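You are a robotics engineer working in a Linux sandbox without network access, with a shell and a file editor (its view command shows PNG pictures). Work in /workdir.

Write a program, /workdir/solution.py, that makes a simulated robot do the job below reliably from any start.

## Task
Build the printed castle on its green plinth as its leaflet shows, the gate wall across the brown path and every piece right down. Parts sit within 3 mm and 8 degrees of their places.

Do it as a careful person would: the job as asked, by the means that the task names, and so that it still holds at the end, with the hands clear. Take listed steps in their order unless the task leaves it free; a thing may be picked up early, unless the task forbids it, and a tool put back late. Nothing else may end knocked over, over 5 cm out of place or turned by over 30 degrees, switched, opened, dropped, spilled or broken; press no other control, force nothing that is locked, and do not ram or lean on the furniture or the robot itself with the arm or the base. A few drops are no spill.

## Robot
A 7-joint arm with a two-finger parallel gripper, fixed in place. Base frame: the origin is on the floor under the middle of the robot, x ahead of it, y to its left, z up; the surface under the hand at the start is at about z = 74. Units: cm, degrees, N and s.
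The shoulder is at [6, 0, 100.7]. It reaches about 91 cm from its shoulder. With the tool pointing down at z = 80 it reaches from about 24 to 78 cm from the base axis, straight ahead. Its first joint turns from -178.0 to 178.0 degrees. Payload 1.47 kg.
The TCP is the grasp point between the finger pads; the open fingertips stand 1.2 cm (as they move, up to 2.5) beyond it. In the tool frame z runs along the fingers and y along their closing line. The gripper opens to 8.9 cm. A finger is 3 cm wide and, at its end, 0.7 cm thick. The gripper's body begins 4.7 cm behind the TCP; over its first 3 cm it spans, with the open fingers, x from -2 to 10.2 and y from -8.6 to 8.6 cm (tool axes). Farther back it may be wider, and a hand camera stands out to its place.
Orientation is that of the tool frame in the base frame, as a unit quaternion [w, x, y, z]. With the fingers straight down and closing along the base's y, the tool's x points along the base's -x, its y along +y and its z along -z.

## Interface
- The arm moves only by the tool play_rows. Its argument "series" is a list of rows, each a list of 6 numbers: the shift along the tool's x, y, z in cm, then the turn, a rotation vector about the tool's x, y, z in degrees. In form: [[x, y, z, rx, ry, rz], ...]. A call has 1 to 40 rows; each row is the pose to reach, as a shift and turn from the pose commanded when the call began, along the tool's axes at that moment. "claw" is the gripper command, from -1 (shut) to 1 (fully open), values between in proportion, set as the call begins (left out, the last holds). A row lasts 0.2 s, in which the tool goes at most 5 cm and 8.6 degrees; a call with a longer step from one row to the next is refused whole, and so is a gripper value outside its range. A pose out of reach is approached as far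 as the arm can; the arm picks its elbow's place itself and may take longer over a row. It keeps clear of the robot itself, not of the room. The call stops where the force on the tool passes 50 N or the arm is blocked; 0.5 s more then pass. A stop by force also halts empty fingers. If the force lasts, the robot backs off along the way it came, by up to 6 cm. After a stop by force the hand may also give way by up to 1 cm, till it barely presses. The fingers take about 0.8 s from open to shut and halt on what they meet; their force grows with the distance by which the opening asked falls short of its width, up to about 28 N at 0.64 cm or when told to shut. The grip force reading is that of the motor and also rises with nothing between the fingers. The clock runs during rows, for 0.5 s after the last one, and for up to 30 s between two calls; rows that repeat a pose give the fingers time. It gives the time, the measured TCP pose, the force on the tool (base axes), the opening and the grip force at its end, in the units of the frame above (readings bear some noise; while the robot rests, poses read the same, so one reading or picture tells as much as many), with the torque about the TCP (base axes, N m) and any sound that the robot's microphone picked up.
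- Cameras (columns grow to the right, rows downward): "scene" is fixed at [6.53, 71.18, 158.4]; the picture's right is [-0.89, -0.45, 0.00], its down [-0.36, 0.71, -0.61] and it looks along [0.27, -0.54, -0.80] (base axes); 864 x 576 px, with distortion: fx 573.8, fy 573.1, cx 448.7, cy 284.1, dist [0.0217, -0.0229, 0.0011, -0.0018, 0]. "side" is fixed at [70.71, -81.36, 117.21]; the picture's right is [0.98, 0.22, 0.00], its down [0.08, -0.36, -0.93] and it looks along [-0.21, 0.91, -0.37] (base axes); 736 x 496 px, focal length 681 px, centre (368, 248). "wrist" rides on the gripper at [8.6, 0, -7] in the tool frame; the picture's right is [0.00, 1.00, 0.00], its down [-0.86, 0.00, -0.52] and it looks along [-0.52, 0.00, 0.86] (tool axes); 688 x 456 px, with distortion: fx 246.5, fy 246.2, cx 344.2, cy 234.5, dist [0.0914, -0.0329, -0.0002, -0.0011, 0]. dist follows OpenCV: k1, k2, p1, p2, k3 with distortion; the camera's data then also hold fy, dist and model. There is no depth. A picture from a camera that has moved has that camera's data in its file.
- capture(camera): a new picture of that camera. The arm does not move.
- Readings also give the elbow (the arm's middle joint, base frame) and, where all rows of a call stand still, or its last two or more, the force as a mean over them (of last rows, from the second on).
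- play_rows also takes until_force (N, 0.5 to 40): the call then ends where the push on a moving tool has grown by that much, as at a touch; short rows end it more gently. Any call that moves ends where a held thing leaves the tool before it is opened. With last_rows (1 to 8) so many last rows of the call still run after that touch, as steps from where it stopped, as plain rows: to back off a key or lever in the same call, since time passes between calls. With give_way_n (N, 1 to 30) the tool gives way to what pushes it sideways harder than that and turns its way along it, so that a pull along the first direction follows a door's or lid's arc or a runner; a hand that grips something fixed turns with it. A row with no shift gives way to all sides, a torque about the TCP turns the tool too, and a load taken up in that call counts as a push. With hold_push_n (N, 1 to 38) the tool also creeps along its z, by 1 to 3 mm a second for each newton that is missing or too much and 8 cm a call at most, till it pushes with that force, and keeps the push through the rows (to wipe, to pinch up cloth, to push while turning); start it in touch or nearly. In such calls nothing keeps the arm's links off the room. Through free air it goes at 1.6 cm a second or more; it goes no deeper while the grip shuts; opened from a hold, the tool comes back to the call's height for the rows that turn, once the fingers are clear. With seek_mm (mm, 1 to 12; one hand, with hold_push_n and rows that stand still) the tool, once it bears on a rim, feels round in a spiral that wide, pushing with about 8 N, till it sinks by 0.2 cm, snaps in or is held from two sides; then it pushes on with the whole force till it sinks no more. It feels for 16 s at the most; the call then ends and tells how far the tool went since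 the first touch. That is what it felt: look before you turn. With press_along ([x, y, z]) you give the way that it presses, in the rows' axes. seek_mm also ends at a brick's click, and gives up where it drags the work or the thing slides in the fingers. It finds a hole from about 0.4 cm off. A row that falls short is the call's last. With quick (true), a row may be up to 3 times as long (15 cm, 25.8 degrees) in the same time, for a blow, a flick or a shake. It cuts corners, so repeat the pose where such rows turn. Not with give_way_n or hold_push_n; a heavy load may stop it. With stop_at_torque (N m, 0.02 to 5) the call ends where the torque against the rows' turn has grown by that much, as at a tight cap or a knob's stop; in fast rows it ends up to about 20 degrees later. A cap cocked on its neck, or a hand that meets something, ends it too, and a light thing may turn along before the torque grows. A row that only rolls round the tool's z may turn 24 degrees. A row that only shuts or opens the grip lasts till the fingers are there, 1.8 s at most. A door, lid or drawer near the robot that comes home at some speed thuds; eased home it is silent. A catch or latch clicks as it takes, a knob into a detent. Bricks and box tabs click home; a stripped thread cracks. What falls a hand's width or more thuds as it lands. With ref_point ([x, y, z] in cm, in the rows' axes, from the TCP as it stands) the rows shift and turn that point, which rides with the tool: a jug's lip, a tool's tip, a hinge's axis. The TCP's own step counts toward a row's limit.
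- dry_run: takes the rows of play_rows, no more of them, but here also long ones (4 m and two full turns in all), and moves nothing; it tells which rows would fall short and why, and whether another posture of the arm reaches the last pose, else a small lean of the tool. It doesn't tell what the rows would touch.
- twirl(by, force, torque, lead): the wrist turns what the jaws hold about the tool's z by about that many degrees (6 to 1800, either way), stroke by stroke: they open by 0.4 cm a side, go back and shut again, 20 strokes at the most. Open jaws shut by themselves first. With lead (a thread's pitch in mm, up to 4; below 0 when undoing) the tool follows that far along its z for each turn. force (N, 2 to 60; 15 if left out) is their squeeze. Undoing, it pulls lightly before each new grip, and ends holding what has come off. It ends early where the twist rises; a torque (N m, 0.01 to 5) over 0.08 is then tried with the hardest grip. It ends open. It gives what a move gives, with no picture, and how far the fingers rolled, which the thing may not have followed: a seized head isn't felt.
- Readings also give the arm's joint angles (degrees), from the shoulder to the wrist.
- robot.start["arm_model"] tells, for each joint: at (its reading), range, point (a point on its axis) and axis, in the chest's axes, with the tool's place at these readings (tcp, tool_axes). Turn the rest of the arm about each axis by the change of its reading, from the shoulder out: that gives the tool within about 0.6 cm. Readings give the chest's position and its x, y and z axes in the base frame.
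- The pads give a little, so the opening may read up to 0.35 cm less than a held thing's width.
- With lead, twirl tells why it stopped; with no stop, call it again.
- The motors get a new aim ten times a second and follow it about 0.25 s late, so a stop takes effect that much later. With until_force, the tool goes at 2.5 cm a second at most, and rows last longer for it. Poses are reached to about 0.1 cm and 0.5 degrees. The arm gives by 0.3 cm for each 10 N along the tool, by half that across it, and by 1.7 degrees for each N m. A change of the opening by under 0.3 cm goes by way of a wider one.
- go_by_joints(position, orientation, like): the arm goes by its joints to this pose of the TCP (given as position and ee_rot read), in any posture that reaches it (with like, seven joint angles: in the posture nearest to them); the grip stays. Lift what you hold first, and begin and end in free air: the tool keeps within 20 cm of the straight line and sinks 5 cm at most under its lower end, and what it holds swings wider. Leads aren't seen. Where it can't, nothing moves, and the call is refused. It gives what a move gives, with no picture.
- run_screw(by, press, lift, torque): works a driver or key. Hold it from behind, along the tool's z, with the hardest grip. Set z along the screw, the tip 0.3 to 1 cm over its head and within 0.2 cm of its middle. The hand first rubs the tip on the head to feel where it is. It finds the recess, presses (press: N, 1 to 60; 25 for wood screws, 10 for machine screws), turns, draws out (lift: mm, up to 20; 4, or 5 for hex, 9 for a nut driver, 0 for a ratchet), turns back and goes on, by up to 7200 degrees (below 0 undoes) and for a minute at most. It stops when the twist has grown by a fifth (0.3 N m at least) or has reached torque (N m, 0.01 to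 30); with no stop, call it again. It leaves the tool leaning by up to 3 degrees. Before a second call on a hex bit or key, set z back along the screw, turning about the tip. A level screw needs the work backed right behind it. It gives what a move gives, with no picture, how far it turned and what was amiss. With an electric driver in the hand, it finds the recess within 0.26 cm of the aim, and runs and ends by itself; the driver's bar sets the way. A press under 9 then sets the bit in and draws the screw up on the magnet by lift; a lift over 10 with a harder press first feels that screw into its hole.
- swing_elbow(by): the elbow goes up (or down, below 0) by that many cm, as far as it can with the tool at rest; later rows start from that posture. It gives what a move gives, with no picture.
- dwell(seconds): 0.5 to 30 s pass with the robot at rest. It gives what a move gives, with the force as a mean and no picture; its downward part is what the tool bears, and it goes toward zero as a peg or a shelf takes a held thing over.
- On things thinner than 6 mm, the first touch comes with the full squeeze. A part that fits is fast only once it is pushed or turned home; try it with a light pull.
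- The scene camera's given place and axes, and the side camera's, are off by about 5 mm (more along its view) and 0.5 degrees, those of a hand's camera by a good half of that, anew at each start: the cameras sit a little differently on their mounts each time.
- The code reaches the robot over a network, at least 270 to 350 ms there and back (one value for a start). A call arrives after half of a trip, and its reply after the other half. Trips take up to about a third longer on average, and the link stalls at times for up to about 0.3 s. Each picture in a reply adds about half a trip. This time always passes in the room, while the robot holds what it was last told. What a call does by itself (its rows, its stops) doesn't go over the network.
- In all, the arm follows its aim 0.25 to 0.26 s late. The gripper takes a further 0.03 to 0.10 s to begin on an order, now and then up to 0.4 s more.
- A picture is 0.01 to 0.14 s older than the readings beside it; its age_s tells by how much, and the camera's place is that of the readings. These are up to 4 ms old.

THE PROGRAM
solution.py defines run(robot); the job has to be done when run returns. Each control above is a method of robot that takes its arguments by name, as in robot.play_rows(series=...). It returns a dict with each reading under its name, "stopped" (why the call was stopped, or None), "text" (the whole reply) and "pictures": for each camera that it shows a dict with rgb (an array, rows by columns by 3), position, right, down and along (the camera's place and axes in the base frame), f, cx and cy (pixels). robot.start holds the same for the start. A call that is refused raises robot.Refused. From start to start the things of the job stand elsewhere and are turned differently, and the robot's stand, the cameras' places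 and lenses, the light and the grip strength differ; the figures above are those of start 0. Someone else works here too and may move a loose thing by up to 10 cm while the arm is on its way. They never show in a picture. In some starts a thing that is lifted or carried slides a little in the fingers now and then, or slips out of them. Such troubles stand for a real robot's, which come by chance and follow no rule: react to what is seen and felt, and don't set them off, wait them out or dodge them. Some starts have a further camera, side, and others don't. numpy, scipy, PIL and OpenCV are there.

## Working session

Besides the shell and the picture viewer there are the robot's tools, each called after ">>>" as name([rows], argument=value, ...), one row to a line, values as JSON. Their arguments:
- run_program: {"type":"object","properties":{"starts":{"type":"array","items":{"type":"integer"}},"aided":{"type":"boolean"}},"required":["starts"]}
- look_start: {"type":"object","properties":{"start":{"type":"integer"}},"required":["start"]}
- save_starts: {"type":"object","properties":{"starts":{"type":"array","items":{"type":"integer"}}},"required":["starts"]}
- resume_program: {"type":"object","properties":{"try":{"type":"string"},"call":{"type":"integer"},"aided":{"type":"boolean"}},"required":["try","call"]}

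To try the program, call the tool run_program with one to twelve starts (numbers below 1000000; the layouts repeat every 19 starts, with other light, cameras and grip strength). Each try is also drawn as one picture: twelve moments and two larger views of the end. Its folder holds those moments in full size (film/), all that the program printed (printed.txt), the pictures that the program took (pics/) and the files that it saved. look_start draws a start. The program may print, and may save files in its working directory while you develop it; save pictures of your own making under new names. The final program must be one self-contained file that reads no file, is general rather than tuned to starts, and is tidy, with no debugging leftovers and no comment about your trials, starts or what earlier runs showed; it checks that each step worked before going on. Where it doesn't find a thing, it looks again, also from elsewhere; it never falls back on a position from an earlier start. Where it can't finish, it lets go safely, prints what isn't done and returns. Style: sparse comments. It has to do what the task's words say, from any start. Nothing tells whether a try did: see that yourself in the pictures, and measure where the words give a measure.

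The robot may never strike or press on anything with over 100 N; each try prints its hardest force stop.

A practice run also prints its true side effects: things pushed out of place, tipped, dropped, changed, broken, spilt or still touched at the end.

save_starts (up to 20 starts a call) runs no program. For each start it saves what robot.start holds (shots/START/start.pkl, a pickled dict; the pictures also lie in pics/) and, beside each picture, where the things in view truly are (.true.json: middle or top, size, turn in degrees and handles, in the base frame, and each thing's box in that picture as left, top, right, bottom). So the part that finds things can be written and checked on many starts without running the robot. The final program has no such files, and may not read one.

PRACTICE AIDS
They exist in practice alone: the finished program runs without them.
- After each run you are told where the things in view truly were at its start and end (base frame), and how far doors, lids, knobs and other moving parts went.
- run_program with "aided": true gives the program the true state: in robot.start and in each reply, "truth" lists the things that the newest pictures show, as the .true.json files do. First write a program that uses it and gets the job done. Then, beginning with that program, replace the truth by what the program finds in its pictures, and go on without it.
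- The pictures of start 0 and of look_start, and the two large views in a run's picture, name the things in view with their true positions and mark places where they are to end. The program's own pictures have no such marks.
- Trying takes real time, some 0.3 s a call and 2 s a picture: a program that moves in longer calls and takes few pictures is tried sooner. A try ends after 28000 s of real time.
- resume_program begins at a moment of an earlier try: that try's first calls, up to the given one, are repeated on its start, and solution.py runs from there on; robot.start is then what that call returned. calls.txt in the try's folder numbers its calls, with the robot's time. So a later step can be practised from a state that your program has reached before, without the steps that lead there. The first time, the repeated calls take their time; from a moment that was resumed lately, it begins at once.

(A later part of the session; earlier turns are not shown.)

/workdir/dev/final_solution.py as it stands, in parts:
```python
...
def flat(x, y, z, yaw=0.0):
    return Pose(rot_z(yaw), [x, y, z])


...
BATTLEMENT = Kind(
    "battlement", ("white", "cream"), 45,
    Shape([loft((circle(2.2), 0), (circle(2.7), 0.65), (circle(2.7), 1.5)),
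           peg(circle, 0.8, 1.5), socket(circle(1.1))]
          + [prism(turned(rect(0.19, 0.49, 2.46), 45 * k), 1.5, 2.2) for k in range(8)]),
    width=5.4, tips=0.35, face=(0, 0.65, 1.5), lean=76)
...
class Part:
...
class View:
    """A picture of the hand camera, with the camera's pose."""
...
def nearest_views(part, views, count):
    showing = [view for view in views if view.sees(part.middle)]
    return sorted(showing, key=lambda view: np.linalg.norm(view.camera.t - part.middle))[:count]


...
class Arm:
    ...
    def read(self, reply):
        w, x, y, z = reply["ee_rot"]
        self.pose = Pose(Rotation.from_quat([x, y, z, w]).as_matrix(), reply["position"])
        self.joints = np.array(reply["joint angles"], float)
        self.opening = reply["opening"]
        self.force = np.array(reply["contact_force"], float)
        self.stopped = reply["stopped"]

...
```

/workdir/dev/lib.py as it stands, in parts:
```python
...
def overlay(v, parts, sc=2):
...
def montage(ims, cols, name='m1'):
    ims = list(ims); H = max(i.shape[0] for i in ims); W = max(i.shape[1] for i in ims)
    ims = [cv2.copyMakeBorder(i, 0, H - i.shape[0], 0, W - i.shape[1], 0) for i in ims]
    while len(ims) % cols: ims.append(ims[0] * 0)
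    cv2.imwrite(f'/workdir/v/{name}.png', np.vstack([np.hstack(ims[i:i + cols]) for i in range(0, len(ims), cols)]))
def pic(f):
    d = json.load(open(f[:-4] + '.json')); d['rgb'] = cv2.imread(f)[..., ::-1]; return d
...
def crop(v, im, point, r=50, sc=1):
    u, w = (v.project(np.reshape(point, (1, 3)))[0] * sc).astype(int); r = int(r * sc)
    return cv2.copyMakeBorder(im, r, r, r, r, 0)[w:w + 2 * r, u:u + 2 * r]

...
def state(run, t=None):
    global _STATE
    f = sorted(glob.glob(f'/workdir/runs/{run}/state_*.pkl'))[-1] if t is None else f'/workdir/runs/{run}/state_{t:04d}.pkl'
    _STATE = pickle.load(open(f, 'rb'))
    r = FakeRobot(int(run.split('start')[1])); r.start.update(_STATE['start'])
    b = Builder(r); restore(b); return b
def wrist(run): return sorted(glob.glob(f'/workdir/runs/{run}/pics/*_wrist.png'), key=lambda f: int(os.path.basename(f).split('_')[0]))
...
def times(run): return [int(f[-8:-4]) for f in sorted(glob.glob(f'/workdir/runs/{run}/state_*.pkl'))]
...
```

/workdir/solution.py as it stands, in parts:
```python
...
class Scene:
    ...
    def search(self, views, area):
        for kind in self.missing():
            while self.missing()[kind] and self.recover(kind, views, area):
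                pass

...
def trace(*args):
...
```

View /workdir/runs/031_start415/film.png

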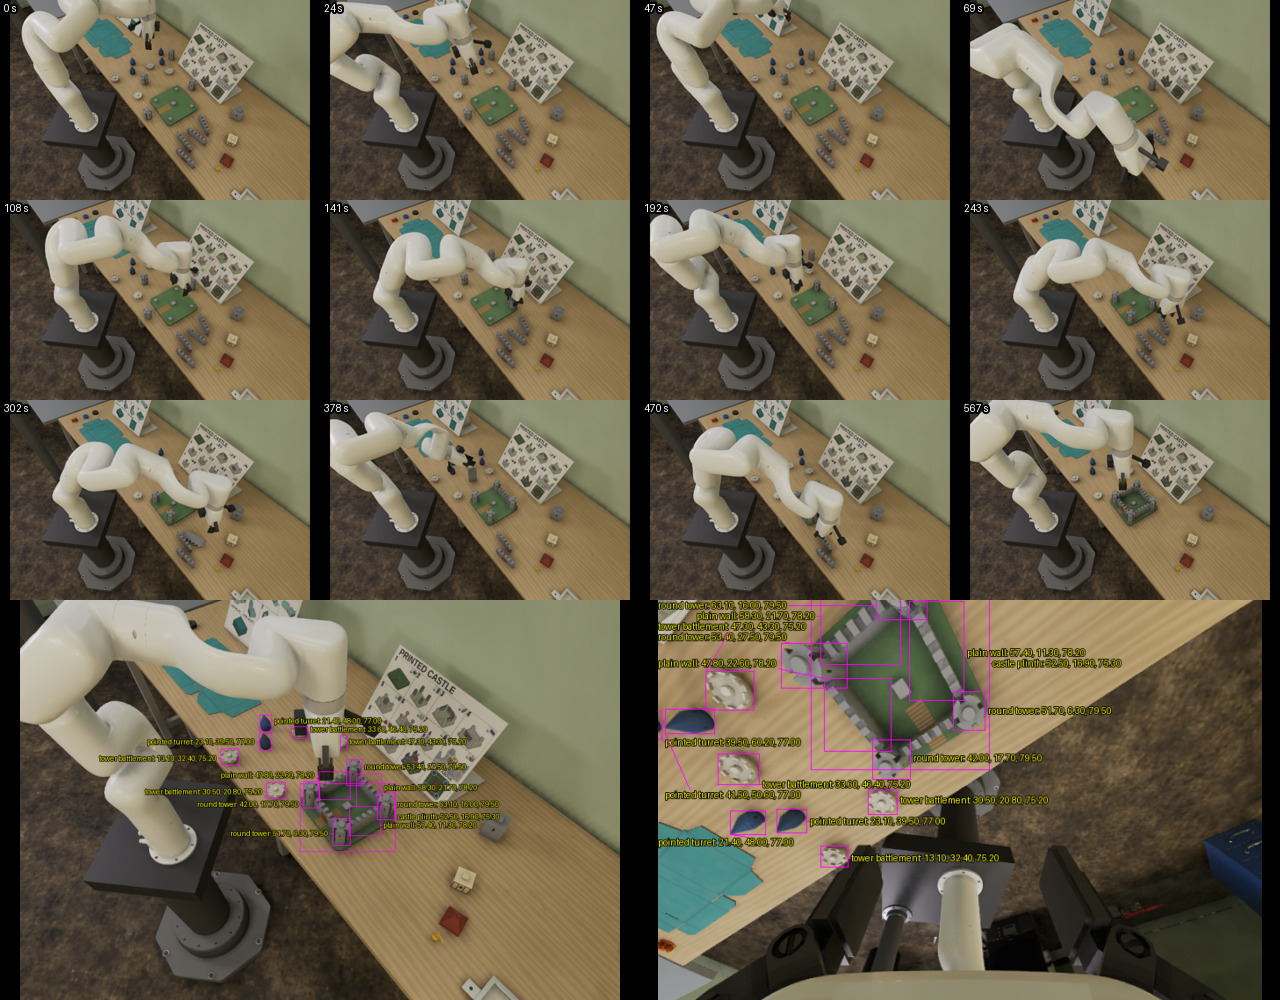

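```bash
cd /workdir && grep -v " play \| look \|swing" runs/031_start416/trace.txt | cut -c1-150 | head -110
```

```text
   0 dump 0000
   4 jump [47.98, -0.76, 108.0] [-1.05, -11.55, 0.0, 110.72, -0.0, 80.82, 0.01] t=5.5 F=[-0.8, -0.5, 0.1] op=8.89 g=0 q=[0, -12, -1, 111, 0, 81, 1] st
  90 candidate leaflet <73.91 30.20 74.00 yaw -43.7 tilt 0.0> 0.23 0.88 0 0.91
 103 candidate tower <39.21 40.43 74.00 yaw -16.3 tilt 0.0> 1.12 0.67 0 0.88
 103 candidate turret <48.97 54.79 74.00 yaw 89.9 tilt 0.0> 1.08 0.81 0 0.72
 103 candidate tower <37.74 21.19 74.00 yaw -6.8 tilt 0.0> 1.05 0.66 0 0.84
 103 candidate turret <34.36 56.02 74.00 yaw 75.8 tilt 0.0> 1.03 0.81 0 0.71
 104 candidate roof <59.03 -6.22 74.00 yaw 57.2 tilt 0.0> 1.03 0.65 0 0.83
 104 candidate turret <33.83 28.67 74.00 yaw 90.4 tilt 0.0> 1.03 0.79 0 0.66
 104 candidate tower <72.42 22.23 74.00 yaw 43.1 tilt 0.0> 1.02 0.70 0 0.92
 105 candidate tower <32.57 14.10 74.00 yaw 99.7 tilt 0.0> 0.99 0.65 0 0.75
 105 candidate turret <22.85 26.22 74.00 yaw 78.8 tilt 0.0> 0.97 0.75 0 0.57
 105 candidate wall <46.54 -0.02 74.00 yaw 96.9 tilt 0.0> 0.97 0.75 0 0.82
 106 candidate keep <75.18 -14.34 74.00 yaw 8.1 tilt 0.0> 0.95 0.72 0 0.90
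 106 candidate wall <78.57 14.21 74.00 yaw 150.6 tilt 0.0> 0.95 0.71 0 0.91
 106 candidate wall <72.75 2.14 74.00 yaw 145.8 tilt 0.0> 0.94 0.68 0 0.89
 106 candidate storey <85.09 5.29 74.00 yaw 35.7 tilt 0.0> 0.93 0.63 0 0.77
 107 candidate battlement <16.97 32.64 74.00 yaw 40.9 tilt 0.0> 0.92 0.43 0 0.76
 107 candidate battlement <27.82 33.76 74.00 yaw 0.8 tilt 0.0> 0.88 0.55 0 0.78
 107 candidate battlement <48.71 33.22 74.00 yaw 15.2 tilt 0.0> 0.87 0.54 0 0.80
 108 candidate wall <66.19 -10.75 74.00 yaw 16.8 tilt 0.0> 0.85 0.75 0 0.87
 108 candidate battlement <20.31 42.24 74.00 yaw 0.8 tilt 0.0> 0.83 0.53 0 0.76
 108 candidate battlement <71.38 54.58 74.00 yaw 53.1 tilt 0.0> 0.68 0.07 0 0.93
 109 candidate flag <86.03 -11.51 74.00 yaw -145.4 tilt 0.0> 0.68 0.63 0 0.66
 109 candidate battlement <92.66 -31.19 74.00 yaw 22.8 tilt 0.0> 0.62 0.15 0 0.81
 109 candidate battlement <98.49 -36.54 74.00 yaw 32.7 tilt 0.0> 0.55 0.10 0 0.88
 109 candidate battlement <34.03 87.99 74.00 yaw -0.3 tilt 0.0> 0.55 0.08 0 0.55
 109 candidate battlement <66.03 48.88 74.00 yaw 9.1 tilt 0.0> 0.54 0.06 0 0.94
 109 candidate battlement <7.00 93.00 74.00 yaw 28.2 tilt 0.0> 0.53 0.05 0 0.93
 110 candidate battlement <100.93 -39.52 74.00 yaw 34.0 tilt 0.0> 0.53 0.19 0 0.80
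 110 candidate battlement <87.83 -36.65 74.00 yaw 22.8 tilt 0.0> 0.53 0.12 0 0.82
 110 candidate battlement <23.22 76.98 74.00 yaw 38.2 tilt 0.0> 0.53 0.12 0 0.77
 110 candidate battlement <95.55 -33.97 74.00 yaw 55.9 tilt 0.0> 0.52 0.11 0 0.90
 110 candidate battlement <12.02 88.51 74.00 yaw 52.4 tilt 0.0> 0.51 0.09 0 0.79
 111 candidate battlement <21.17 79.16 74.00 yaw 22.8 tilt 0.0> 0.50 0.09 0 0.87
 111 candidate battlement <9.52 90.64 74.00 yaw 30.0 tilt 0.0> 0.50 0.06 0 0.93
 111 candidate battlement <64.49 47.26 74.00 yaw 59.2 tilt 0.0> 0.48 0.09 0 0.93
 111 candidate battlement <87.51 -31.50 74.00 yaw 43.3 tilt 0.0> 0.48 0.18 0 0.53
 111 candidate battlement <95.49 -43.01 74.00 yaw 36.7 tilt 0.0> 0.47 0.12 0 0.88
 112 candidate battlement <69.92 53.24 74.00 yaw -22.3 tilt 0.0> 0.47 0.04 0 0.94
 112 candidate battlement <74.65 53.54 74.00 yaw -1.0 tilt 0.0> 0.47 0.10 0 0.72
 112 candidate battlement <28.47 82.48 74.00 yaw 7.9 tilt 0.0> 0.46 0.04 0 0.93
 112 candidate battlement <92.50 -40.50 74.00 yaw 51.2 tilt 0.0> 0.45 0.10 0 0.90
 112 candidate battlement <70.02 86.44 74.00 yaw 10.4 tilt 0.0> 0.44 0.00 0 0.92
 113 candidate battlement <26.66 79.89 74.00 yaw 5.7 tilt 0.0> 0.42 0.05 0 0.86
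 113 candidate battlement <76.52 71.51 74.00 yaw 0.0 tilt 0.0> 0.42 0.00 0 0.91
 113 candidate battlement <78.08 64.90 74.00 yaw 25.6 tilt 0.0> 0.41 0.04 0 0.78
 113 candidate battlement <52.84 93.43 74.00 yaw 27.1 tilt 0.0> 0.41 0.03 0 0.76
 114 candidate battlement <16.97 32.64 74.00 yaw 40.9 tilt 0.0> 0.92 0.43 0 0.76
 115 candidate battlement <27.79 33.76 74.00 yaw 0.9 tilt 0.0> 0.88 0.53 0 0.78
 115 candidate battlement <48.71 33.22 74.00 yaw 15.2 tilt 0.0> 0.86 0.54 0 0.80
 115 candidate battlement <20.31 42.24 74.00 yaw 0.8 tilt 0.0> 0.83 0.53 0 0.76
 115 candidate battlement <71.38 54.58 74.00 yaw 53.1 tilt 0.0> 0.68 0.07 0 0.93
 116 candidate battlement <92.66 -31.19 74.00 yaw 22.8 tilt 0.0> 0.62 0.15 0 0.81
 116 candidate battlement <98.49 -36.54 74.00 yaw 32.7 tilt 0.0> 0.55 0.10 0 0.88
 116 candidate battlement <34.03 87.99 74.00 yaw -0.3 tilt 0.0> 0.55 0.08 0 0.55
 116 candidate battlement <66.03 48.88 74.00 yaw 9.1 tilt 0.0> 0.54 0.06 0 0.94
 116 candidate battlement <7.00 93.00 74.00 yaw 28.2 tilt 0.0> 0.53 0.05 0 0.93
 117 candidate battlement <100.93 -39.52 74.00 yaw 34.0 tilt 0.0> 0.53 0.19 0 0.80
 117 candidate battlement <87.83 -36.65 74.00 yaw 22.8 tilt 0.0> 0.53 0.12 0 0.82
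 117 candidate battlement <23.22 76.98 74.00 yaw 38.2 tilt 0.0> 0.53 0.12 0 0.77
 117 candidate battlement <95.55 -33.97 74.00 yaw 55.9 tilt 0.0> 0.52 0.11 0 0.90
 118 candidate battlement <12.02 88.51 74.00 yaw 52.4 tilt 0.0> 0.51 0.09 0 0.79
 118 candidate battlement <21.17 79.16 74.00 yaw 22.8 tilt 0.0> 0.50 0.09 0 0.87
 118 candidate battlement <9.52 90.64 74.00 yaw 30.0 tilt 0.0> 0.50 0.06 0 0.93
 118 candidate battlement <64.49 47.26 74.00 yaw 59.2 tilt 0.0> 0.48 0.09 0 0.93
 118 candidate battlement <87.51 -31.50 74.00 yaw 43.3 tilt 0.0> 0.48 0.18 0 0.53
 119 candidate battlement <95.49 -43.01 74.00 yaw 36.7 tilt 0.0> 0.47 0.12 0 0.88
 119 candidate battlement <69.92 53.24 74.00 yaw -22.3 tilt 0.0> 0.47 0.04 0 0.94
 119 candidate battlement <74.65 53.54 74.00 yaw -1.0 tilt 0.0> 0.47 0.10 0 0.72
 119 candidate battlement <28.47 82.48 74.00 yaw 7.9 tilt 0.0> 0.46 0.04 0 0.93
 119 candidate battlement <92.50 -40.50 74.00 yaw 51.2 tilt 0.0> 0.45 0.10 0 0.90
 120 candidate battlement <70.02 86.44 74.00 yaw 10.4 tilt 0.0> 0.44 0.00 0 0.92
 120 candidate battlement <26.66 79.89 74.00 yaw 5.7 tilt 0.0> 0.42 0.05 0 0.86
 120 candidate battlement <76.52 71.51 74.00 yaw 0.0 tilt 0.0> 0.42 0.00 0 0.91
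 120 candidate battlement <78.08 64.90 74.00 yaw 25.6 tilt 0.0> 0.41 0.04 0 0.78
 120 candidate battlement <52.84 93.43 74.00 yaw 27.1 tilt 0.0> 0.41 0.03 0 0.76
 120 candidate battlement <8.00 3.55 74.00 yaw 59.3 tilt 0.0> 0.41 0.16 0 0.69
 120 found tower <39.21 40.43 74.00 yaw -16.3 tilt 0.0> 0.00
 120 found turret <48.97 54.79 74.00 yaw 71.9 tilt 0.0> 0.00
 120 found tower <37.74 21.19 74.00 yaw -6.8 tilt 0.0> 0.00
 120 found turret <34.36 56.02 74.00 yaw 89.8 tilt 0.0> 0.00
 120 found roof <59.03 -6.22 74.00 yaw 57.2 tilt 0.0> 0.00
 120 found turret <33.83 28.67 74.00 yaw 100.4 tilt 0.0> 0.00
 120 found tower <72.42 22.23 74.00 yaw 43.1 tilt 0.0> 0.00
 120 found tower <32.57 14.10 74.00 yaw 99.7 tilt 0.0> 0.00
 121 found turret <22.85 26.22 74.00 yaw 44.8 tilt 0.0> 0.00
 121 found wall <46.54 -0.02 74.00 yaw 96.9 tilt 0.0> 0.40
 121 found keep <75.18 -14.34 74.00 yaw 8.1 tilt 0.0> 0.00
 121 found wall <78.57 14.21 74.00 yaw 150.6 tilt 0.0> -0.16
 121 found wall <72.75 2.14 74.00 yaw 145.8 tilt 0.0> -0.16
 121 found storey <85.09 5.29 74.00 yaw 35.7 tilt 0.0> 0.00
 121 found wall <66.19 -10.75 74.00 yaw 16.8 tilt 0.0> -0.18
 121 found flag <86.03 -11.51 74.00 yaw 18.6 tilt 0.0> 0.00
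 121 found battlement <27.79 33.76 74.00 yaw 0.9 tilt 0.0> 0.00
 121 found battlement <48.71 33.22 74.00 yaw 15.2 tilt 0.0> 0.00
 158 mount [0.01, -0.17, -0.18] [-0.06, 0.14, -0.09] 0.69 <56.14 15.13 74.00 yaw 45.0 tilt 0.0>
 162 candidate battlement <16.88 32.64 74.00 yaw -4.8 tilt 0.0> 0.86 0.41 0 0.73
 163 candidate battlement <20.25 42.27 74.00 yaw 0.7 tilt 0.0> 0.75 0.51 0 0.70
 164 candidate battlement <71.30 54.86 74.00 yaw 47.6 tilt 0.0> 0.68 0.08 0 0.91
 165 candidate battlement <92.68 -31.17 74.00 yaw 22.5 tilt 0.0> 0.63 0.15 0 0.82
 165 candidate battlement <100.92 -39.46 74.00 yaw 34.2 tilt 0.0> 0.55 0.19 0 0.81
 166 candidate battlement <34.02 87.94 74.00 yaw 46.3 tilt 0.0> 0.55 0.09 0 0.55
 167 candidate battlement <98.51 -37.99 74.00 yaw 48.4 tilt 0.0> 0.55 0.07 0 0.95
 168 candidate battlement <65.28 48.60 74.00 yaw -16.7 tilt 0.0> 0.54 0.07 0 0.91
 169 candidate battlement <6.95 93.01 74.00 yaw 31.8 tilt 0.0> 0.54 0.05 0 0.93
 169 candidate battlement <23.19 76.95 74.00 yaw 44.2 tilt 0.0> 0.53 0.13 0 0.76
 170 candidate battlement <87.82 -36.50 74.00 yaw 26.5 tilt 0.0> 0.53 0.14 0 0.81
 171 candidate battlement <95.98 -34.07 74.00 yaw 18.6 tilt 0.0> 0.52 0.11 0 0.88
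 171 candidate battlement <9.94 90.22 74.00 yaw 37.6 tilt 0.0> 0.52 0.06 0 0.92
```

```bash
cd /workdir && grep -E "found|TROUBLE|dump|candidate battlement <(16|17|20)\.|candidate fallen battlement <(1[5-9]|2[01])\.|peak" runs/031_start416/trace.txt | sed -n '22,75p' | cut -c1-150; cat > /tmp/v4.py <<'E'
exec(open('/workdir/dev/lib.py').read())
run='031_start416'
T=times(run); b=state(run,T[1])
V=[View(pic(f),8.87,b.mount) for f in wrist(run)[1:20]]
p=Part(BATTLEMENT,flat(16.97,32.7,74,43))
N=nearest_views(p,V,5)
montage([crop(v,cv2.resize(v.rgb[...,::-1],None,fx=4,fy=4,interpolation=cv2.INTER_CUBIC),p.middle,40,4) for v in N]+[crop(v,overlay(v,[p],4),p.middle,40,4) for v in N],5)
cv2.imwrite('/workdir/v/m2.png',np.hstack([N[0].rgb[...,::-1],N[3].rgb[...,::-1]]))
E
python3 /tmp/v4.py
```

```text
 121 found battlement <27.79 33.76 74.00 yaw 0.9 tilt 0.0> 0.00
 121 found battlement <48.71 33.22 74.00 yaw 15.2 tilt 0.0> 0.00
 162 candidate battlement <16.88 32.64 74.00 yaw -4.8 tilt 0.0> 0.86 0.41 0 0.73
 163 candidate battlement <20.25 42.27 74.00 yaw 0.7 tilt 0.0> 0.75 0.51 0 0.70
 181 candidate battlement <16.88 32.64 74.00 yaw -4.8 tilt 0.0> 0.86 0.41 0 0.73
 182 candidate battlement <20.25 42.27 74.00 yaw 0.7 tilt 0.0> 0.75 0.51 0 0.70
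 195 dump 0107
 220 candidate peak tower [56.23, 15.31, 75.47] 0.39
 232 candidate peak tower [66.76, 15.12, 74.91] 0.25
 241 candidate peak tower [56.1, 25.8, 74.89] 0.24
 255 candidate peak tower [45.34, 15.09, 74.85] 0.22
 263 candidate peak tower [56.03, 4.42, 74.9] 0.22
 270 candidate peak battlement [56.09, 15.03, 76.15] 0.65
 276 candidate peak battlement [45.2, 15.1, 76.04] 0.50
 284 candidate peak battlement [66.86, 15.08, 75.94] 0.47
 293 candidate peak battlement [56.08, 4.32, 76.12] 0.46
 299 candidate peak battlement [56.03, 25.89, 76.14] 0.40
 350 candidate peak tower [40.08, 38.84, 79.15] 0.51
 364 found tower <39.06 40.55 74.00 yaw 164.1 tilt 0.0> 0.00
 364 candidate peak battlement [56.12, 15.06, 76.19] 0.62
 371 candidate peak battlement [45.37, 15.11, 76.35] 0.51
 380 candidate peak battlement [56.13, 4.34, 76.19] 0.45
 387 candidate peak battlement [66.89, 15.09, 76.01] 0.44
 393 candidate peak battlement [56.04, 25.89, 76.07] 0.38
 484 candidate battlement <16.87 32.64 74.00 yaw 44.2 tilt 0.0> 0.87 0.42 0 0.72
 485 candidate battlement <20.17 42.26 74.00 yaw 3.6 tilt 0.0> 0.79 0.47 0 0.71
 491 candidate battlement <16.87 32.64 74.00 yaw 44.2 tilt 0.0> 0.87 0.42 0 0.72
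 492 candidate battlement <20.17 42.26 74.00 yaw 3.6 tilt 0.0> 0.79 0.47 0 0.71
 497 candidate peak battlement [69.81, 53.94, 75.29] 0.97
 500 candidate peak battlement [66.8, 51.16, 75.54] 0.97
 503 candidate peak battlement [8.31, 90.91, 77.03] 0.96
 505 candidate peak battlement [11.08, 88.03, 77.21] 0.96
 507 candidate peak battlement [6.29, 93.43, 74.92] 0.96
 627 candidate battlement <16.86 32.64 74.00 yaw 43.7 tilt 0.0> 0.88 0.45 0 0.74
 627 candidate battlement <20.21 42.25 74.00 yaw 0.9 tilt 0.0> 0.81 0.55 0 0.73
 633 candidate battlement <16.86 32.64 74.00 yaw 43.7 tilt 0.0> 0.88 0.45 0 0.74
 634 candidate battlement <20.21 42.25 74.00 yaw 0.9 tilt 0.0> 0.81 0.55 0 0.73
 638 found battlement <20.21 42.25 74.00 yaw 0.9 tilt 0.0> 0.00
 640 candidate peak battlement [69.84, 53.88, 75.29] 0.97
 645 candidate peak battlement [66.99, 50.92, 75.46] 0.97
 649 candidate peak battlement [7.6, 91.64, 76.95] 0.96
 653 candidate peak battlement [10.4, 88.86, 77.09] 0.96
 657 candidate peak battlement [64.55, 48.69, 75.51] 0.96
 664 TROUBLE the battlement isn't to be seen
 664 dump 0416
 685 dump 0453
 709 candidate peak battlement [56.08, 15.03, 76.1] 0.63
 713 candidate peak battlement [45.19, 15.1, 76.02] 0.47
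 717 candidate peak battlement [66.85, 15.09, 75.93] 0.46
 722 candidate peak battlement [56.08, 4.28, 76.01] 0.44
 727 candidate peak battlement [56.01, 25.91, 76.03] 0.39
 769 candidate peak battlement [56.12, 15.05, 76.17] 0.61
 775 candidate peak battlement [45.35, 15.1, 76.29] 0.50
 781 candidate peak battlement [56.14, 4.33, 76.15] 0.44
```

View /workdir/v/m1.png

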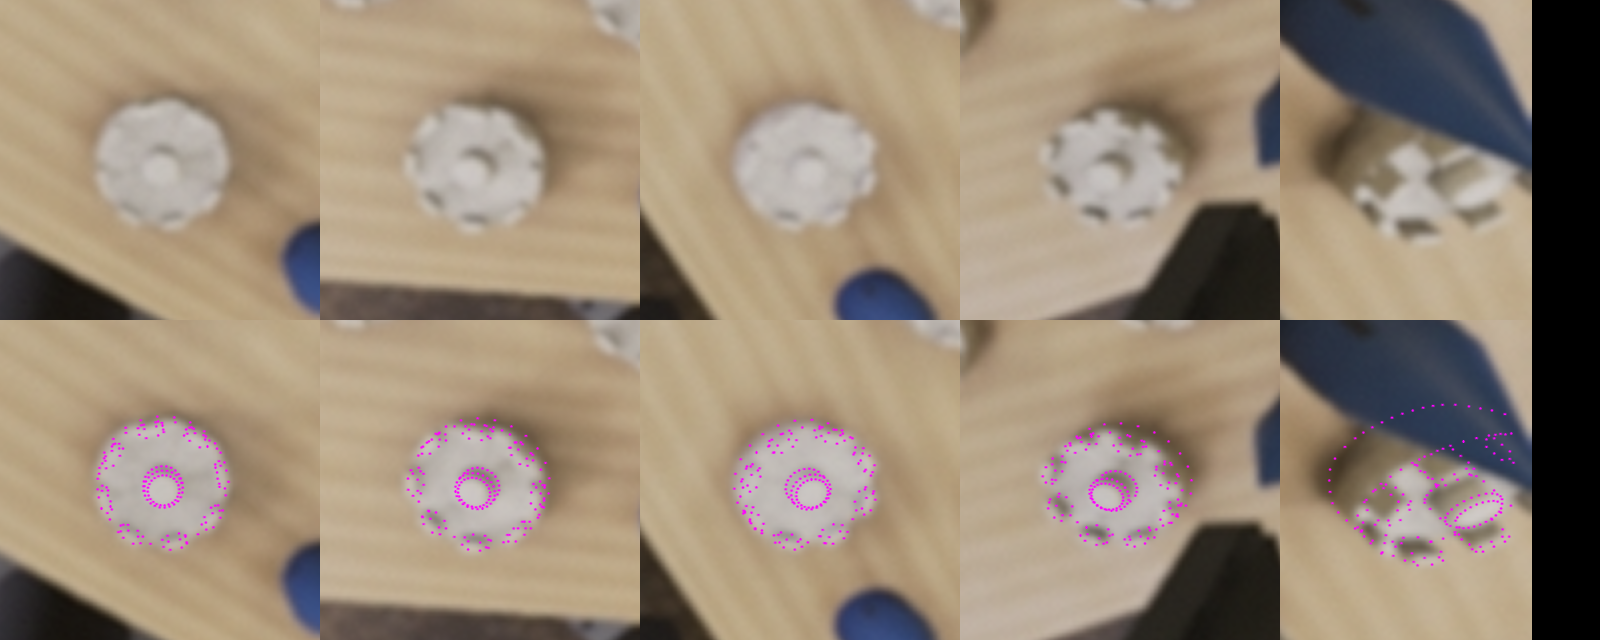

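View /workdir/v/m2.png

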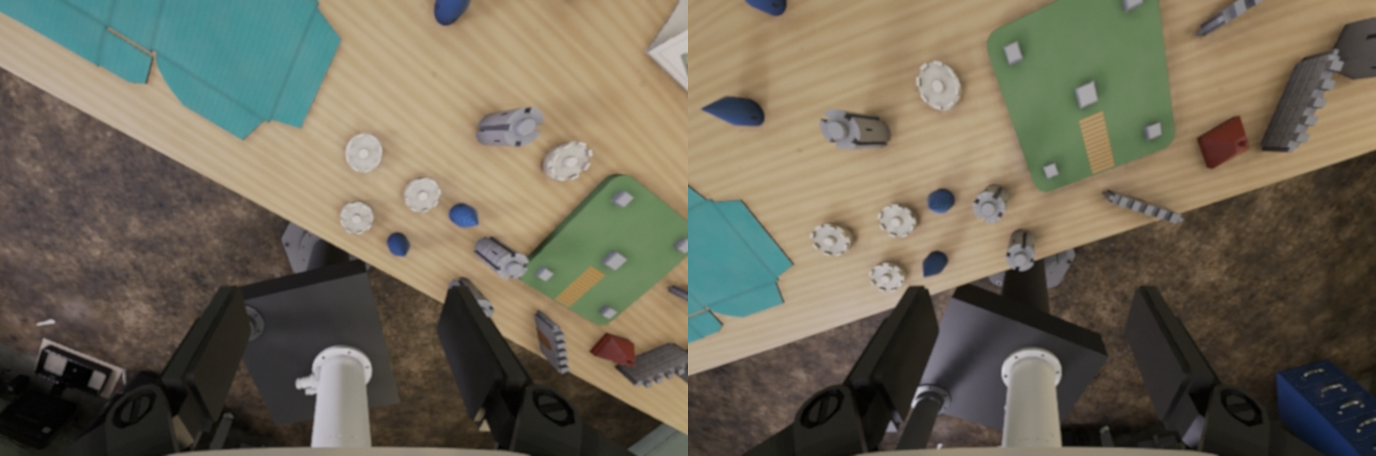

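```bash
cd /workdir && cat > /tmp/slips.py <<'E'
import glob,re,numpy as np,os
for f in sorted(glob.glob('/workdir/runs/*/trace.txt')):
    L=open(f).read().split('\n'); run=f.split('/')[-2]
    src=open(os.path.dirname(f)+'/solution.py').read()
    delib='DROP' in src
    for i,l in enumerate(L):
        m=re.search(r'TROUBLE slip (\w+) <(\S+) (\S+) (\S+)',l)
        if m:
            p=np.array(list(map(float,m.groups()[1:])))
            out='?'
            for k in L[i+1:]:
                n=re.search(r'found '+m.group(1)+r' <(\S+) (\S+) (\S+) yaw \S+ tilt (\S+)>',k)
                if n:
                    q=np.array(list(map(float,n.groups()[:3]))); out='moved %.1f z %.1f tilt %s'%(np.linalg.norm((q-p)[:2]),q[2]-74,n.group(4)); break
                if 'STEP' in k: break
            prev=L[i-1]; r=re.search(r'play (\d+).*op=(\S+).*stop=(.{0,18})',prev)
            print(run,'D' if delib else ' ',m.group(1),'h %.1f'%(p[2]-74),out, r and r.groups())
E
python3 /tmp/slips.py; head -30 dev/drop.py; grep -v " look \|candidate\|stays" runs/031_start412/trace.txt | sed -n '/dump 0200/,$p' | grep -v " play .*claw.: 1.0\| swing" | cut -c1-200 | awk 'NR>0' | grep -v " play " | head -70
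```

```text
009_start2   wall h 11.4 ? ('16', '0.01', 'stopped in row 9: ')
011_start0   battlement h 13.4 ? ('25', '0.00', 'stopped in row 24:')
011_start5   wall h 11.2 moved 0.7 z 0.0 tilt 0.0 ('30', '0.00', 'stopped in row 8: ')
012_start0   tower h 9.9 moved 0.1 z 0.0 tilt 0.0 None
012_start0   tower h 11.8 moved 1.2 z 0.0 tilt 0.0 ('24', '0.01', 'stopped in row 11:')
012_start0   tower h 13.1 moved 1.3 z 2.2 tilt 90.0 None
012_start0   wall h 13.3 moved 6.2 z 0.7 tilt 90.0 None
012_start0   battlement h 13.2 moved 23.5 z 3.0 tilt 78.6 None
012_start1   tower h 11.8 moved 1.6 z 2.2 tilt 90.0 None
012_start1   tower h 9.9 moved 0.2 z 0.0 tilt 0.0 ('29', '0.00', 'stopped in row 8: ')
012_start1   wall h 13.4 moved 1.6 z 2.3 tilt 90.0 None
012_start10   tower h 11.3 moved 1.9 z 1.6 tilt 0.0 None
012_start10   tower h 11.9 moved 0.1 z 1.6 tilt 0.0 None
012_start10   wall h 13.0 moved 5.0 z 2.4 tilt 103.3 None
012_start10   wall h 18.3 moved 3.9 z 0.7 tilt 90.0 None
012_start10   wall h 11.5 moved 0.2 z 0.0 tilt 0.0 None
012_start10   keep h 13.4 moved 7.8 z 5.7 tilt 103.4 None
012_start10   tower h 16.3 moved 29.7 z 2.2 tilt 90.0 None
012_start11   tower h 11.3 moved 3.7 z 1.6 tilt 0.0 None
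012_start11   tower h 13.4 moved 6.1 z 2.2 tilt 90.0 None
012_start11   tower h 10.1 ? None
012_start2   tower h 12.7 moved 3.3 z 2.2 tilt 90.0 None
012_start2   tower h 10.7 moved 0.0 z 0.0 tilt 0.0 None
012_start2   tower h 11.8 moved 8.0 z 0.0 tilt 0.0 ('33', '0.01', 'stopped in row 15:')
012_start2   tower h 11.9 moved 6.3 z 2.2 tilt 90.0 ('31', '0.00', 'stopped in row 31:')
012_start2   tower h 15.1 moved 6.5 z 2.2 tilt 90.0 None
012_start2   keep h 13.4 moved 0.2 z 0.0 tilt 0.0 ('28', '0.00', 'stopped in row 28:')
012_start2   battlement h 14.4 moved 6.0 z 2.3 tilt 180.0 None
012_start2   battlement h 13.5 moved 1.6 z 0.0 tilt 0.0 None
012_start2   turret h 11.3 moved 0.0 z 0.0 tilt 0.0 None
012_start2   roof h 18.9 moved 0.3 z 12.1 tilt 0.0 None
012_start5   tower h 11.5 moved 3.3 z 2.2 tilt 90.0 None
012_start5   tower h 10.0 moved 0.1 z 0.0 tilt 0.0 ('9', '0.02', 'stopped in row 9: ')
012_start5   wall h 11.8 moved 2.8 z 0.7 tilt 90.0 None
012_start5   battlement h 13.0 moved 1.7 z 0.0 tilt 0.0 None
012_start8   tower h 11.0 moved 3.0 z 3.8 tilt 103.8 None
012_start8   tower h 11.6 moved 0.7 z 1.6 tilt 0.0 None
012_start8   tower h 11.8 moved 1.1 z 1.6 tilt 0.0 None
012_start8   wall h 13.2 moved 10.1 z 0.7 tilt 71.7 None
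012_start8   wall h 13.1 moved 4.4 z 0.7 tilt 90.0 None
012_start9   tower h 10.0 moved 12.0 z 2.2 tilt 90.0 None
012_start9   tower h 11.2 moved 2.0 z 3.9 tilt 90.0 None
012_start9   wall h 11.9 moved 1.1 z 1.0 tilt 10.3 None
012_start9   wall h 11.9 moved 7.0 z 0.7 tilt 68.9 None
012_start9   wall h 11.8 moved 0.1 z 0.0 tilt 0.0 None
012_start9   keep h 12.6 moved 9.3 z 2.6 tilt 90.0 None
012_start9   battlement h 13.1 moved 5.9 z 0.0 tilt 0.0 None
012_start9   turret h 14.2 moved 0.1 z 1.7 tilt 0.0 None
013_start104   wall h 10.4 moved 0.7 z 0.7 tilt 90.0 ('23', '0.00', 'stopped in row 9: ')
013_start13   turret h 17.3 moved 5.3 z 2.6 tilt 114.6 ('40', '0.03', 'stopped in row 22:')
014_start196   keep h 12.1 moved 7.6 z 0.0 tilt 0.0 ('23', '0.00', 'stopped in row 17:')
014_start196   flag h 16.0 moved 4.2 z 0.8 tilt 90.0 ('34', '0.00', 'stopped in row 17:')
014_start197   tower h 12.2 moved 2.6 z 0.0 tilt 0.0 ('30', '0.02', 'stopped in row 11:')
014_start197   roof h 10.9 moved 0.4 z 0.0 tilt 0.0 ('32', '0.00', 'stopped in row 7: ')
014_start197   flag h 19.4 moved 1.8 z 0.8 tilt 90.0 ('29', '0.00', 'stopped in row 14:')
030_start400   tower h 12.1 moved 7.3 z 0.0 tilt 0.0 ('27', '0.00', 'stopped in row 25:')
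030_start400   turret h 17.0 moved 3.1 z 0.0 tilt 0.0 ('29', '0.00', 'stopped in row 13:')
030_start406   tower h 11.8 moved 1.5 z 2.2 tilt 90.0 ('30', '0.02', 'stopped in row 9: ')
030_start409   storey h 10.6 moved 8.7 z 2.3 tilt 90.0 ('38', '0.00', 'stopped in row 10:')
031_start412   tower h 11.5 moved 0.5 z 0.0 tilt 0.0 ('31', '0.00', 'stopped in row 8: ')
031_start412   tower h 11.3 moved 63.3 z 0.0 tilt 0.0 ('31', '0.00', 'stopped in row 9: ')
031_start412   tower h 10.2 moved 1.0 z 0.0 tilt 0.0 ('17', '1.97', "None ['mean force:")
031_start415   wall h 11.6 moved 0.7 z 0.7 tilt 90.0 ('31', '0.01', 'stopped in row 9: ')
031_start424   storey h 12.0 moved 2.3 z 0.0 tilt 0.0 ('28', '0.01', 'stopped in row 10:')
031_start424   storey h 11.0 moved 0.5 z 0.0 tilt 0.0 ('30', '0.00', 'stopped in row 8: ')


_P = 0.4
_move = Arm.move
def _dropping(self, *goals, step=4.5, **options):
    if not hasattr(self, "rng"):
        self.rng = np.random.default_rng(int(abs(sum(self.robot.start["joint angles"])) * 1000) + _SEED); self.calm = 0
    if self.holding and step == CARRY_STEP and len(goals) > 3:
        self.calm -= 1
        if self.calm < 0 and self.rng.random() < _P:
            self.calm = 2
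            poses = [self.pose]
            for goal in goals:
                poses += self.line(poses[-1], goal, step)
            k = self.rng.integers(min(8, len(poses) - 1), len(poses))
            self.play(poses[1:k + 1])
            if self.rng.random() < 0.6:
                turn = rot(along(self.rng.uniform(0, 360), self.rng.uniform(5, 25)))
                _move(self, Pose(turn @ self.pose.R, self.pose.t + UP))
            self.holding = 0.0
            self.play([self.pose] * 5, min(self.opening + 3, 8.87))
            trace("NOTE dev drop", k, len(poses))
            raise Slip("dev")
    return _move(self, *goals, step=step, **options)
Arm.move = _dropping
_SEED = 0
 275 dump 0200
 299 castle <40.20 35.25 74.00 yaw -41.6 tilt 0.0> 0.76 0.87 1275
 355 castle <40.19 35.19 74.00 yaw -41.6 tilt 0.0> 0.72 0.86 2991
 552 skipped the arm stopped on its way (fell short)
 553 skipped the arm stopped on its way (fell short)
 554 skipped the arm stopped on its way (fell short)
 556 skipped the arm stopped on its way (fell short)
 557 skipped the arm stopped on its way (fell short)
 620 found tower <48.62 73.00 74.00 yaw 85.5 tilt 0.0> 0.00
 620 dump 0492
 631 jump [17.41, -40.4, 108.0] [-74.25, -11.55, 0.0, 110.71, -0.0, 80.82, 0.0] t=506.6 F=[-0.4, 0.7, 0.8] op=8.88 g=0 q=[-71, -12, -3, 111, 0, 81, 1] stop=None 
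 631 dump 0506
 632 STEP tower 6.13 <31.14 69.82 74.00 yaw 33.8 tilt 0.0> [75.00 10.00] 6.60
 644 confirm tower 0.79 [0.11, 0.15, 0.0] -0.15
 651 confirm tower 0.60 [0.06, -0.06, 0.0] 0.16
 651 miss [0.18, -0.19, 0.02]
 655 gripped 0.69 [0.04, -0.01, -0.01] [0.0, 0.41, 0.33]
 667 held tower [0.75 0.72 0.57] [0.0, -0.0, 0.03] [0.0, 0.0, -0.01] 
 667 castle <40.21 35.13 74.00 yaw -41.7 tilt 0.0> 0.79 0.90 391
 667 error [0.28, 0.02, 11.02] [-0.38, 0.06, 0.18]
 673 held tower [0.39 0.36 0.22] [0.0, -0.0, -0.02] [0.0, 0.0, -0.05] 
 673 TROUBLE the tower can't be lined up with its seat
 673 dump 0544
 677 TROUBLE slip tower <24.73 45.96 84.16 yaw -41.6 tilt 0.3>
 677 dump 0550
 697 castle <40.25 35.15 74.00 yaw -41.7 tilt 0.0> 0.74 0.87 1239
 705 found tower <25.25 45.10 74.00 yaw 19.8 tilt 0.0> 0.00
 705 dump 0570
 725 castle <40.20 35.19 74.00 yaw -41.7 tilt 0.0> 0.77 0.88 2011
 726 dump 0594
 726 STEP tower 2.44 <25.25 45.10 74.00 yaw 19.8 tilt 0.0> [0.00 0.00] 6.60
 732 confirm tower 0.76 [0.0, 0.0, 0.0] -0.12
 737 confirm tower 0.61 [-0.06, 0.01, 0.0] -0.22
 737 miss [0.07, -0.07, -0.11]
 741 gripped 0.66 [0.04, 0.02, -0.01] [0.13, -0.23, 0.2]
 750 held tower [0.69 0.66 0.58] [0.0, 0.0, 0.03] [0.0, -0.0, -0.01] 
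 750 castle <40.22 35.15 74.00 yaw -41.8 tilt 0.0> 0.76 0.89 363
 750 error [-0.16, 0.05, 10.51] [0.05, 0.1, -0.23]
 755 held tower [0.64 0.61 0.55] [0.0, 0.0, 0.02] [-0.0, 0.0, -0.03] 
 755 castle <40.25 35.10 74.00 yaw -41.7 tilt 0.0> 0.71 0.80 615
 755 error [0.01, 0.06, 1.41] [0.05, 0.01, 0.15]
 758 push 4 [0.05, 0.15, 0.08] [-0.6, -0.7, -0.4]
 758 seated tower [-0.07, 0.16, 0.08] [0.02, -0.92, -0.4]
 762 dump 0622
 763 STEP tower 6.57 <24.23 72.50 74.00 yaw -34.8 tilt 0.0> [75.00 10.00] 6.60
 768 confirm tower 0.78 [0.09, 0.12, 0.0] 0.52
 773 confirm tower 0.54 [-0.05, -0.06, 0.0] 0.10
 773 miss [0.04, 0.12, 0.49]
 777 gripped 0.64 [0.05, 0.02, -0.01] [0.15, -0.22, 0.15]
 789 held tower [0.46 0.62 0.54] [-0.0, -0.0, -0.4] [0.0, 0.0, -0.01] SLID
 789 castle <40.25 35.20 74.00 yaw -41.9 tilt 0.0> 0.77 0.84 379
 789 error [-0.02, -0.35, 10.8] [-0.46, -0.05, 0.09]
 794 held tower [0.71 0.68 0.58] [-0.0, 0.0, -0.0] [0.0, 0.0, 0.03] 
 794 castle <40.26 35.20 74.00 yaw -41.9 tilt 0.0> 0.77 0.83 710
 794 error [-0.0, 0.11, 1.34] [0.07, -0.03, 0.12]
 800 held tower [0.72 0.69 0.58] [-0.0, -0.0, -0.0] [0.0, 0.0, -0.0] 
 800 castle <40.25 35.18 74.00 yaw -41.9 tilt 0.0> 0.72 0.82 707
 800 error [-0.01, -0.02, 1.47] [0.07, -0.02, 0.13]
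 802 push 4 [0.03, 0.12, 0.2] [-0.4, -0.4, 1.3]
 805 push 8 [0.01, 0.12, 0.19] [-0.8, -0.6, -0.4]
 807 push 12 [0.05, 0.14, 0.2] [-0.4, -1.0, 0.9]
 807 seated tower [-0.05, 0.17, 0.2] [0.37, -1.01, 0.9]
 811 dump 0657
 812 TROUBLE the tower can't be gripped
 812 dump 0657
 814 TROUBLE the tower can't be gripped
 814 dump 0657
 815 TROUBLE the tower can't be gripped
 815 dump 0657
 816 TROUBLE the tower can't be gripped
```

>>> save_starts(starts=[1000,1001,1002,1003,1004,1005,1006,1007,1008,1009,1010,1011,1012,1013,1014,1015,1016,1017,1018,1019])

```text
shots/1000: start.pkl, pics/000_scene.true.json, pics/000_wrist.true.json, pics/000_side.true.json
shots/1001: start.pkl, pics/000_scene.true.json, pics/000_wrist.true.json, pics/000_side.true.json
shots/1002: start.pkl, pics/000_scene.true.json, pics/000_wrist.true.json, pics/000_side.true.json
shots/1003: start.pkl, pics/000_scene.true.json, pics/000_wrist.true.json, pics/000_side.true.json
shots/1004: start.pkl, pics/000_scene.true.json, pics/000_wrist.true.json, pics/000_side.true.json
shots/1005: start.pkl, pics/000_scene.true.json, pics/000_wrist.true.json, pics/000_side.true.json
shots/1006: start.pkl, pics/000_scene.true.json, pics/000_wrist.true.json, pics/000_side.true.json
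shots/1007: start.pkl, pics/000_scene.true.json, pics/000_wrist.true.json, pics/000_side.true.json
shots/1008: start.pkl, pics/000_scene.true.json, pics/000_wrist.true.json, pics/000_side.true.json
shots/1009: start.pkl, pics/000_scene.true.json, pics/000_wrist.true.json, pics/000_side.true.json
shots/1010: start.pkl, pics/000_scene.true.json, pics/000_wrist.true.json, pics/000_side.true.json
shots/1011: start.pkl, pics/000_scene.true.json, pics/000_wrist.true.json, pics/000_side.true.json
shots/1012: start.pkl, pics/000_scene.true.json, pics/000_wrist.true.json, pics/000_side.true.json
shots/1013: start.pkl, pics/000_scene.true.json, pics/000_wrist.true.json, pics/000_side.true.json
shots/1014: start.pkl, pics/000_scene.true.json, pics/000_wrist.true.json, pics/000_side.true.json
shots/1015: start.pkl, pics/000_scene.true.json, pics/000_wrist.true.json, pics/000_side.true.json
shots/1016: start.pkl, pics/000_scene.true.json, pics/000_wrist.true.json, pics/000_side.true.json
shots/1017: start.pkl, pics/000_scene.true.json, pics/000_wrist.true.json, pics/000_side.true.json
shots/1018: start.pkl, pics/000_scene.true.json, pics/000_wrist.true.json, pics/000_side.true.json
shots/1019: start.pkl, pics/000_scene.true.json, pics/000_wrist.true.json, pics/000_side.true.json
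```

>>> save_starts(starts=[1020,1021,1022,1023,1024,1025,1026,1027,1028,1029,1030,1031,1032,1033,1034,1035,1036,1037,1038,1039])

```text
shots/1020: start.pkl, pics/000_scene.true.json, pics/000_wrist.true.json, pics/000_side.true.json
shots/1021: start.pkl, pics/000_scene.true.json, pics/000_wrist.true.json, pics/000_side.true.json
shots/1022: start.pkl, pics/000_scene.true.json, pics/000_wrist.true.json, pics/000_side.true.json
shots/1023: start.pkl, pics/000_scene.true.json, pics/000_wrist.true.json, pics/000_side.true.json
shots/1024: start.pkl, pics/000_scene.true.json, pics/000_wrist.true.json, pics/000_side.true.json
shots/1025: start.pkl, pics/000_scene.true.json, pics/000_wrist.true.json, pics/000_side.true.json
shots/1026: start.pkl, pics/000_scene.true.json, pics/000_wrist.true.json, pics/000_side.true.json
shots/1027: start.pkl, pics/000_scene.true.json, pics/000_wrist.true.json, pics/000_side.true.json
shots/1028: start.pkl, pics/000_scene.true.json, pics/000_wrist.true.json, pics/000_side.true.json
shots/1029: start.pkl, pics/000_scene.true.json, pics/000_wrist.true.json, pics/000_side.true.json
shots/1030: start.pkl, pics/000_scene.true.json, pics/000_wrist.true.json, pics/000_side.true.json
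shots/1031: start.pkl, pics/000_scene.true.json, pics/000_wrist.true.json, pics/000_side.true.json
shots/1032: start.pkl, pics/000_scene.true.json, pics/000_wrist.true.json, pics/000_side.true.json
shots/1033: start.pkl, pics/000_scene.true.json, pics/000_wrist.true.json, pics/000_side.true.json
shots/1034: start.pkl, pics/000_scene.true.json, pics/000_wrist.true.json, pics/000_side.true.json
shots/1035: start.pkl, pics/000_scene.true.json, pics/000_wrist.true.json, pics/000_side.true.json
shots/1036: start.pkl, pics/000_scene.true.json, pics/000_wrist.true.json, pics/000_side.true.json
shots/1037: start.pkl, pics/000_scene.true.json, pics/000_wrist.true.json, pics/000_side.true.json
shots/1038: start.pkl, pics/000_scene.true.json, pics/000_wrist.true.json, pics/000_side.true.json
shots/1039: start.pkl, pics/000_scene.true.json, pics/000_wrist.true.json, pics/000_side.true.json
```

>>> save_starts(starts=[1040,1041,1042,1043,1044,1045,1046,1047,1048,1049,1050,1051,1052,1053,1054,1055,1056,1057,1058,1059])

```text
shots/1040: start.pkl, pics/000_scene.true.json, pics/000_wrist.true.json, pics/000_side.true.json
shots/1041: start.pkl, pics/000_scene.true.json, pics/000_wrist.true.json, pics/000_side.true.json
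shots/1042: start.pkl, pics/000_scene.true.json, pics/000_wrist.true.json, pics/000_side.true.json
shots/1043: start.pkl, pics/000_scene.true.json, pics/000_wrist.true.json, pics/000_side.true.json
shots/1044: start.pkl, pics/000_scene.true.json, pics/000_wrist.true.json, pics/000_side.true.json
shots/1045: start.pkl, pics/000_scene.true.json, pics/000_wrist.true.json, pics/000_side.true.json
shots/1046: start.pkl, pics/000_scene.true.json, pics/000_wrist.true.json, pics/000_side.true.json
shots/1047: start.pkl, pics/000_scene.true.json, pics/000_wrist.true.json, pics/000_side.true.json
shots/1048: start.pkl, pics/000_scene.true.json, pics/000_wrist.true.json, pics/000_side.true.json
shots/1049: start.pkl, pics/000_scene.true.json, pics/000_wrist.true.json, pics/000_side.true.json
shots/1050: start.pkl, pics/000_scene.true.json, pics/000_wrist.true.json, pics/000_side.true.json
shots/1051: start.pkl, pics/000_scene.true.json, pics/000_wrist.true.json, pics/000_side.true.json
shots/1052: start.pkl, pics/000_scene.true.json, pics/000_wrist.true.json, pics/000_side.true.json
shots/1053: start.pkl, pics/000_scene.true.json, pics/000_wrist.true.json, pics/000_side.true.json
shots/1054: start.pkl, pics/000_scene.true.json, pics/000_wrist.true.json, pics/000_side.true.json
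shots/1055: start.pkl, pics/000_scene.true.json, pics/000_wrist.true.json, pics/000_side.true.json
shots/1056: start.pkl, pics/000_scene.true.json, pics/000_wrist.true.json, pics/000_side.true.json
shots/1057: start.pkl, pics/000_scene.true.json, pics/000_wrist.true.json, pics/000_side.true.json
shots/1058: start.pkl, pics/000_scene.true.json, pics/000_wrist.true.json, pics/000_side.true.json
shots/1059: start.pkl, pics/000_scene.true.json, pics/000_wrist.true.json, pics/000_side.true.json
```

>>> save_starts(starts=[1060,1061,1062,1063,1064,1065,1066,1067,1068,1069,1070,1071,1072,1073,1074,1075,1076,1077,1078,1079])

```text
shots/1060: start.pkl, pics/000_scene.true.json, pics/000_wrist.true.json, pics/000_side.true.json
shots/1061: start.pkl, pics/000_scene.true.json, pics/000_wrist.true.json, pics/000_side.true.json
shots/1062: start.pkl, pics/000_scene.true.json, pics/000_wrist.true.json, pics/000_side.true.json
shots/1063: start.pkl, pics/000_scene.true.json, pics/000_wrist.true.json, pics/000_side.true.json
shots/1064: start.pkl, pics/000_scene.true.json, pics/000_wrist.true.json, pics/000_side.true.json
shots/1065: start.pkl, pics/000_scene.true.json, pics/000_wrist.true.json, pics/000_side.true.json
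shots/1066: start.pkl, pics/000_scene.true.json, pics/000_wrist.true.json, pics/000_side.true.json
shots/1067: start.pkl, pics/000_scene.true.json, pics/000_wrist.true.json, pics/000_side.true.json
shots/1068: start.pkl, pics/000_scene.true.json, pics/000_wrist.true.json, pics/000_side.true.json
shots/1069: start.pkl, pics/000_scene.true.json, pics/000_wrist.true.json, pics/000_side.true.json
shots/1070: start.pkl, pics/000_scene.true.json, pics/000_wrist.true.json, pics/000_side.true.json
shots/1071: start.pkl, pics/000_scene.true.json, pics/000_wrist.true.json, pics/000_side.true.json
shots/1072: start.pkl, pics/000_scene.true.json, pics/000_wrist.true.json, pics/000_side.true.json
shots/1073: start.pkl, pics/000_scene.true.json, pics/000_wrist.true.json, pics/000_side.true.json
shots/1074: start.pkl, pics/000_scene.true.json, pics/000_wrist.true.json, pics/000_side.true.json
shots/1075: start.pkl, pics/000_scene.true.json, pics/000_wrist.true.json, pics/000_side.true.json
shots/1076: start.pkl, pics/000_scene.true.json, pics/000_wrist.true.json, pics/000_side.true.json
shots/1077: start.pkl, pics/000_scene.true.json, pics/000_wrist.true.json, pics/000_side.true.json
shots/1078: start.pkl, pics/000_scene.true.json, pics/000_wrist.true.json, pics/000_side.true.json
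shots/1079: start.pkl, pics/000_scene.true.json, pics/000_wrist.true.json, pics/000_side.true.json
```

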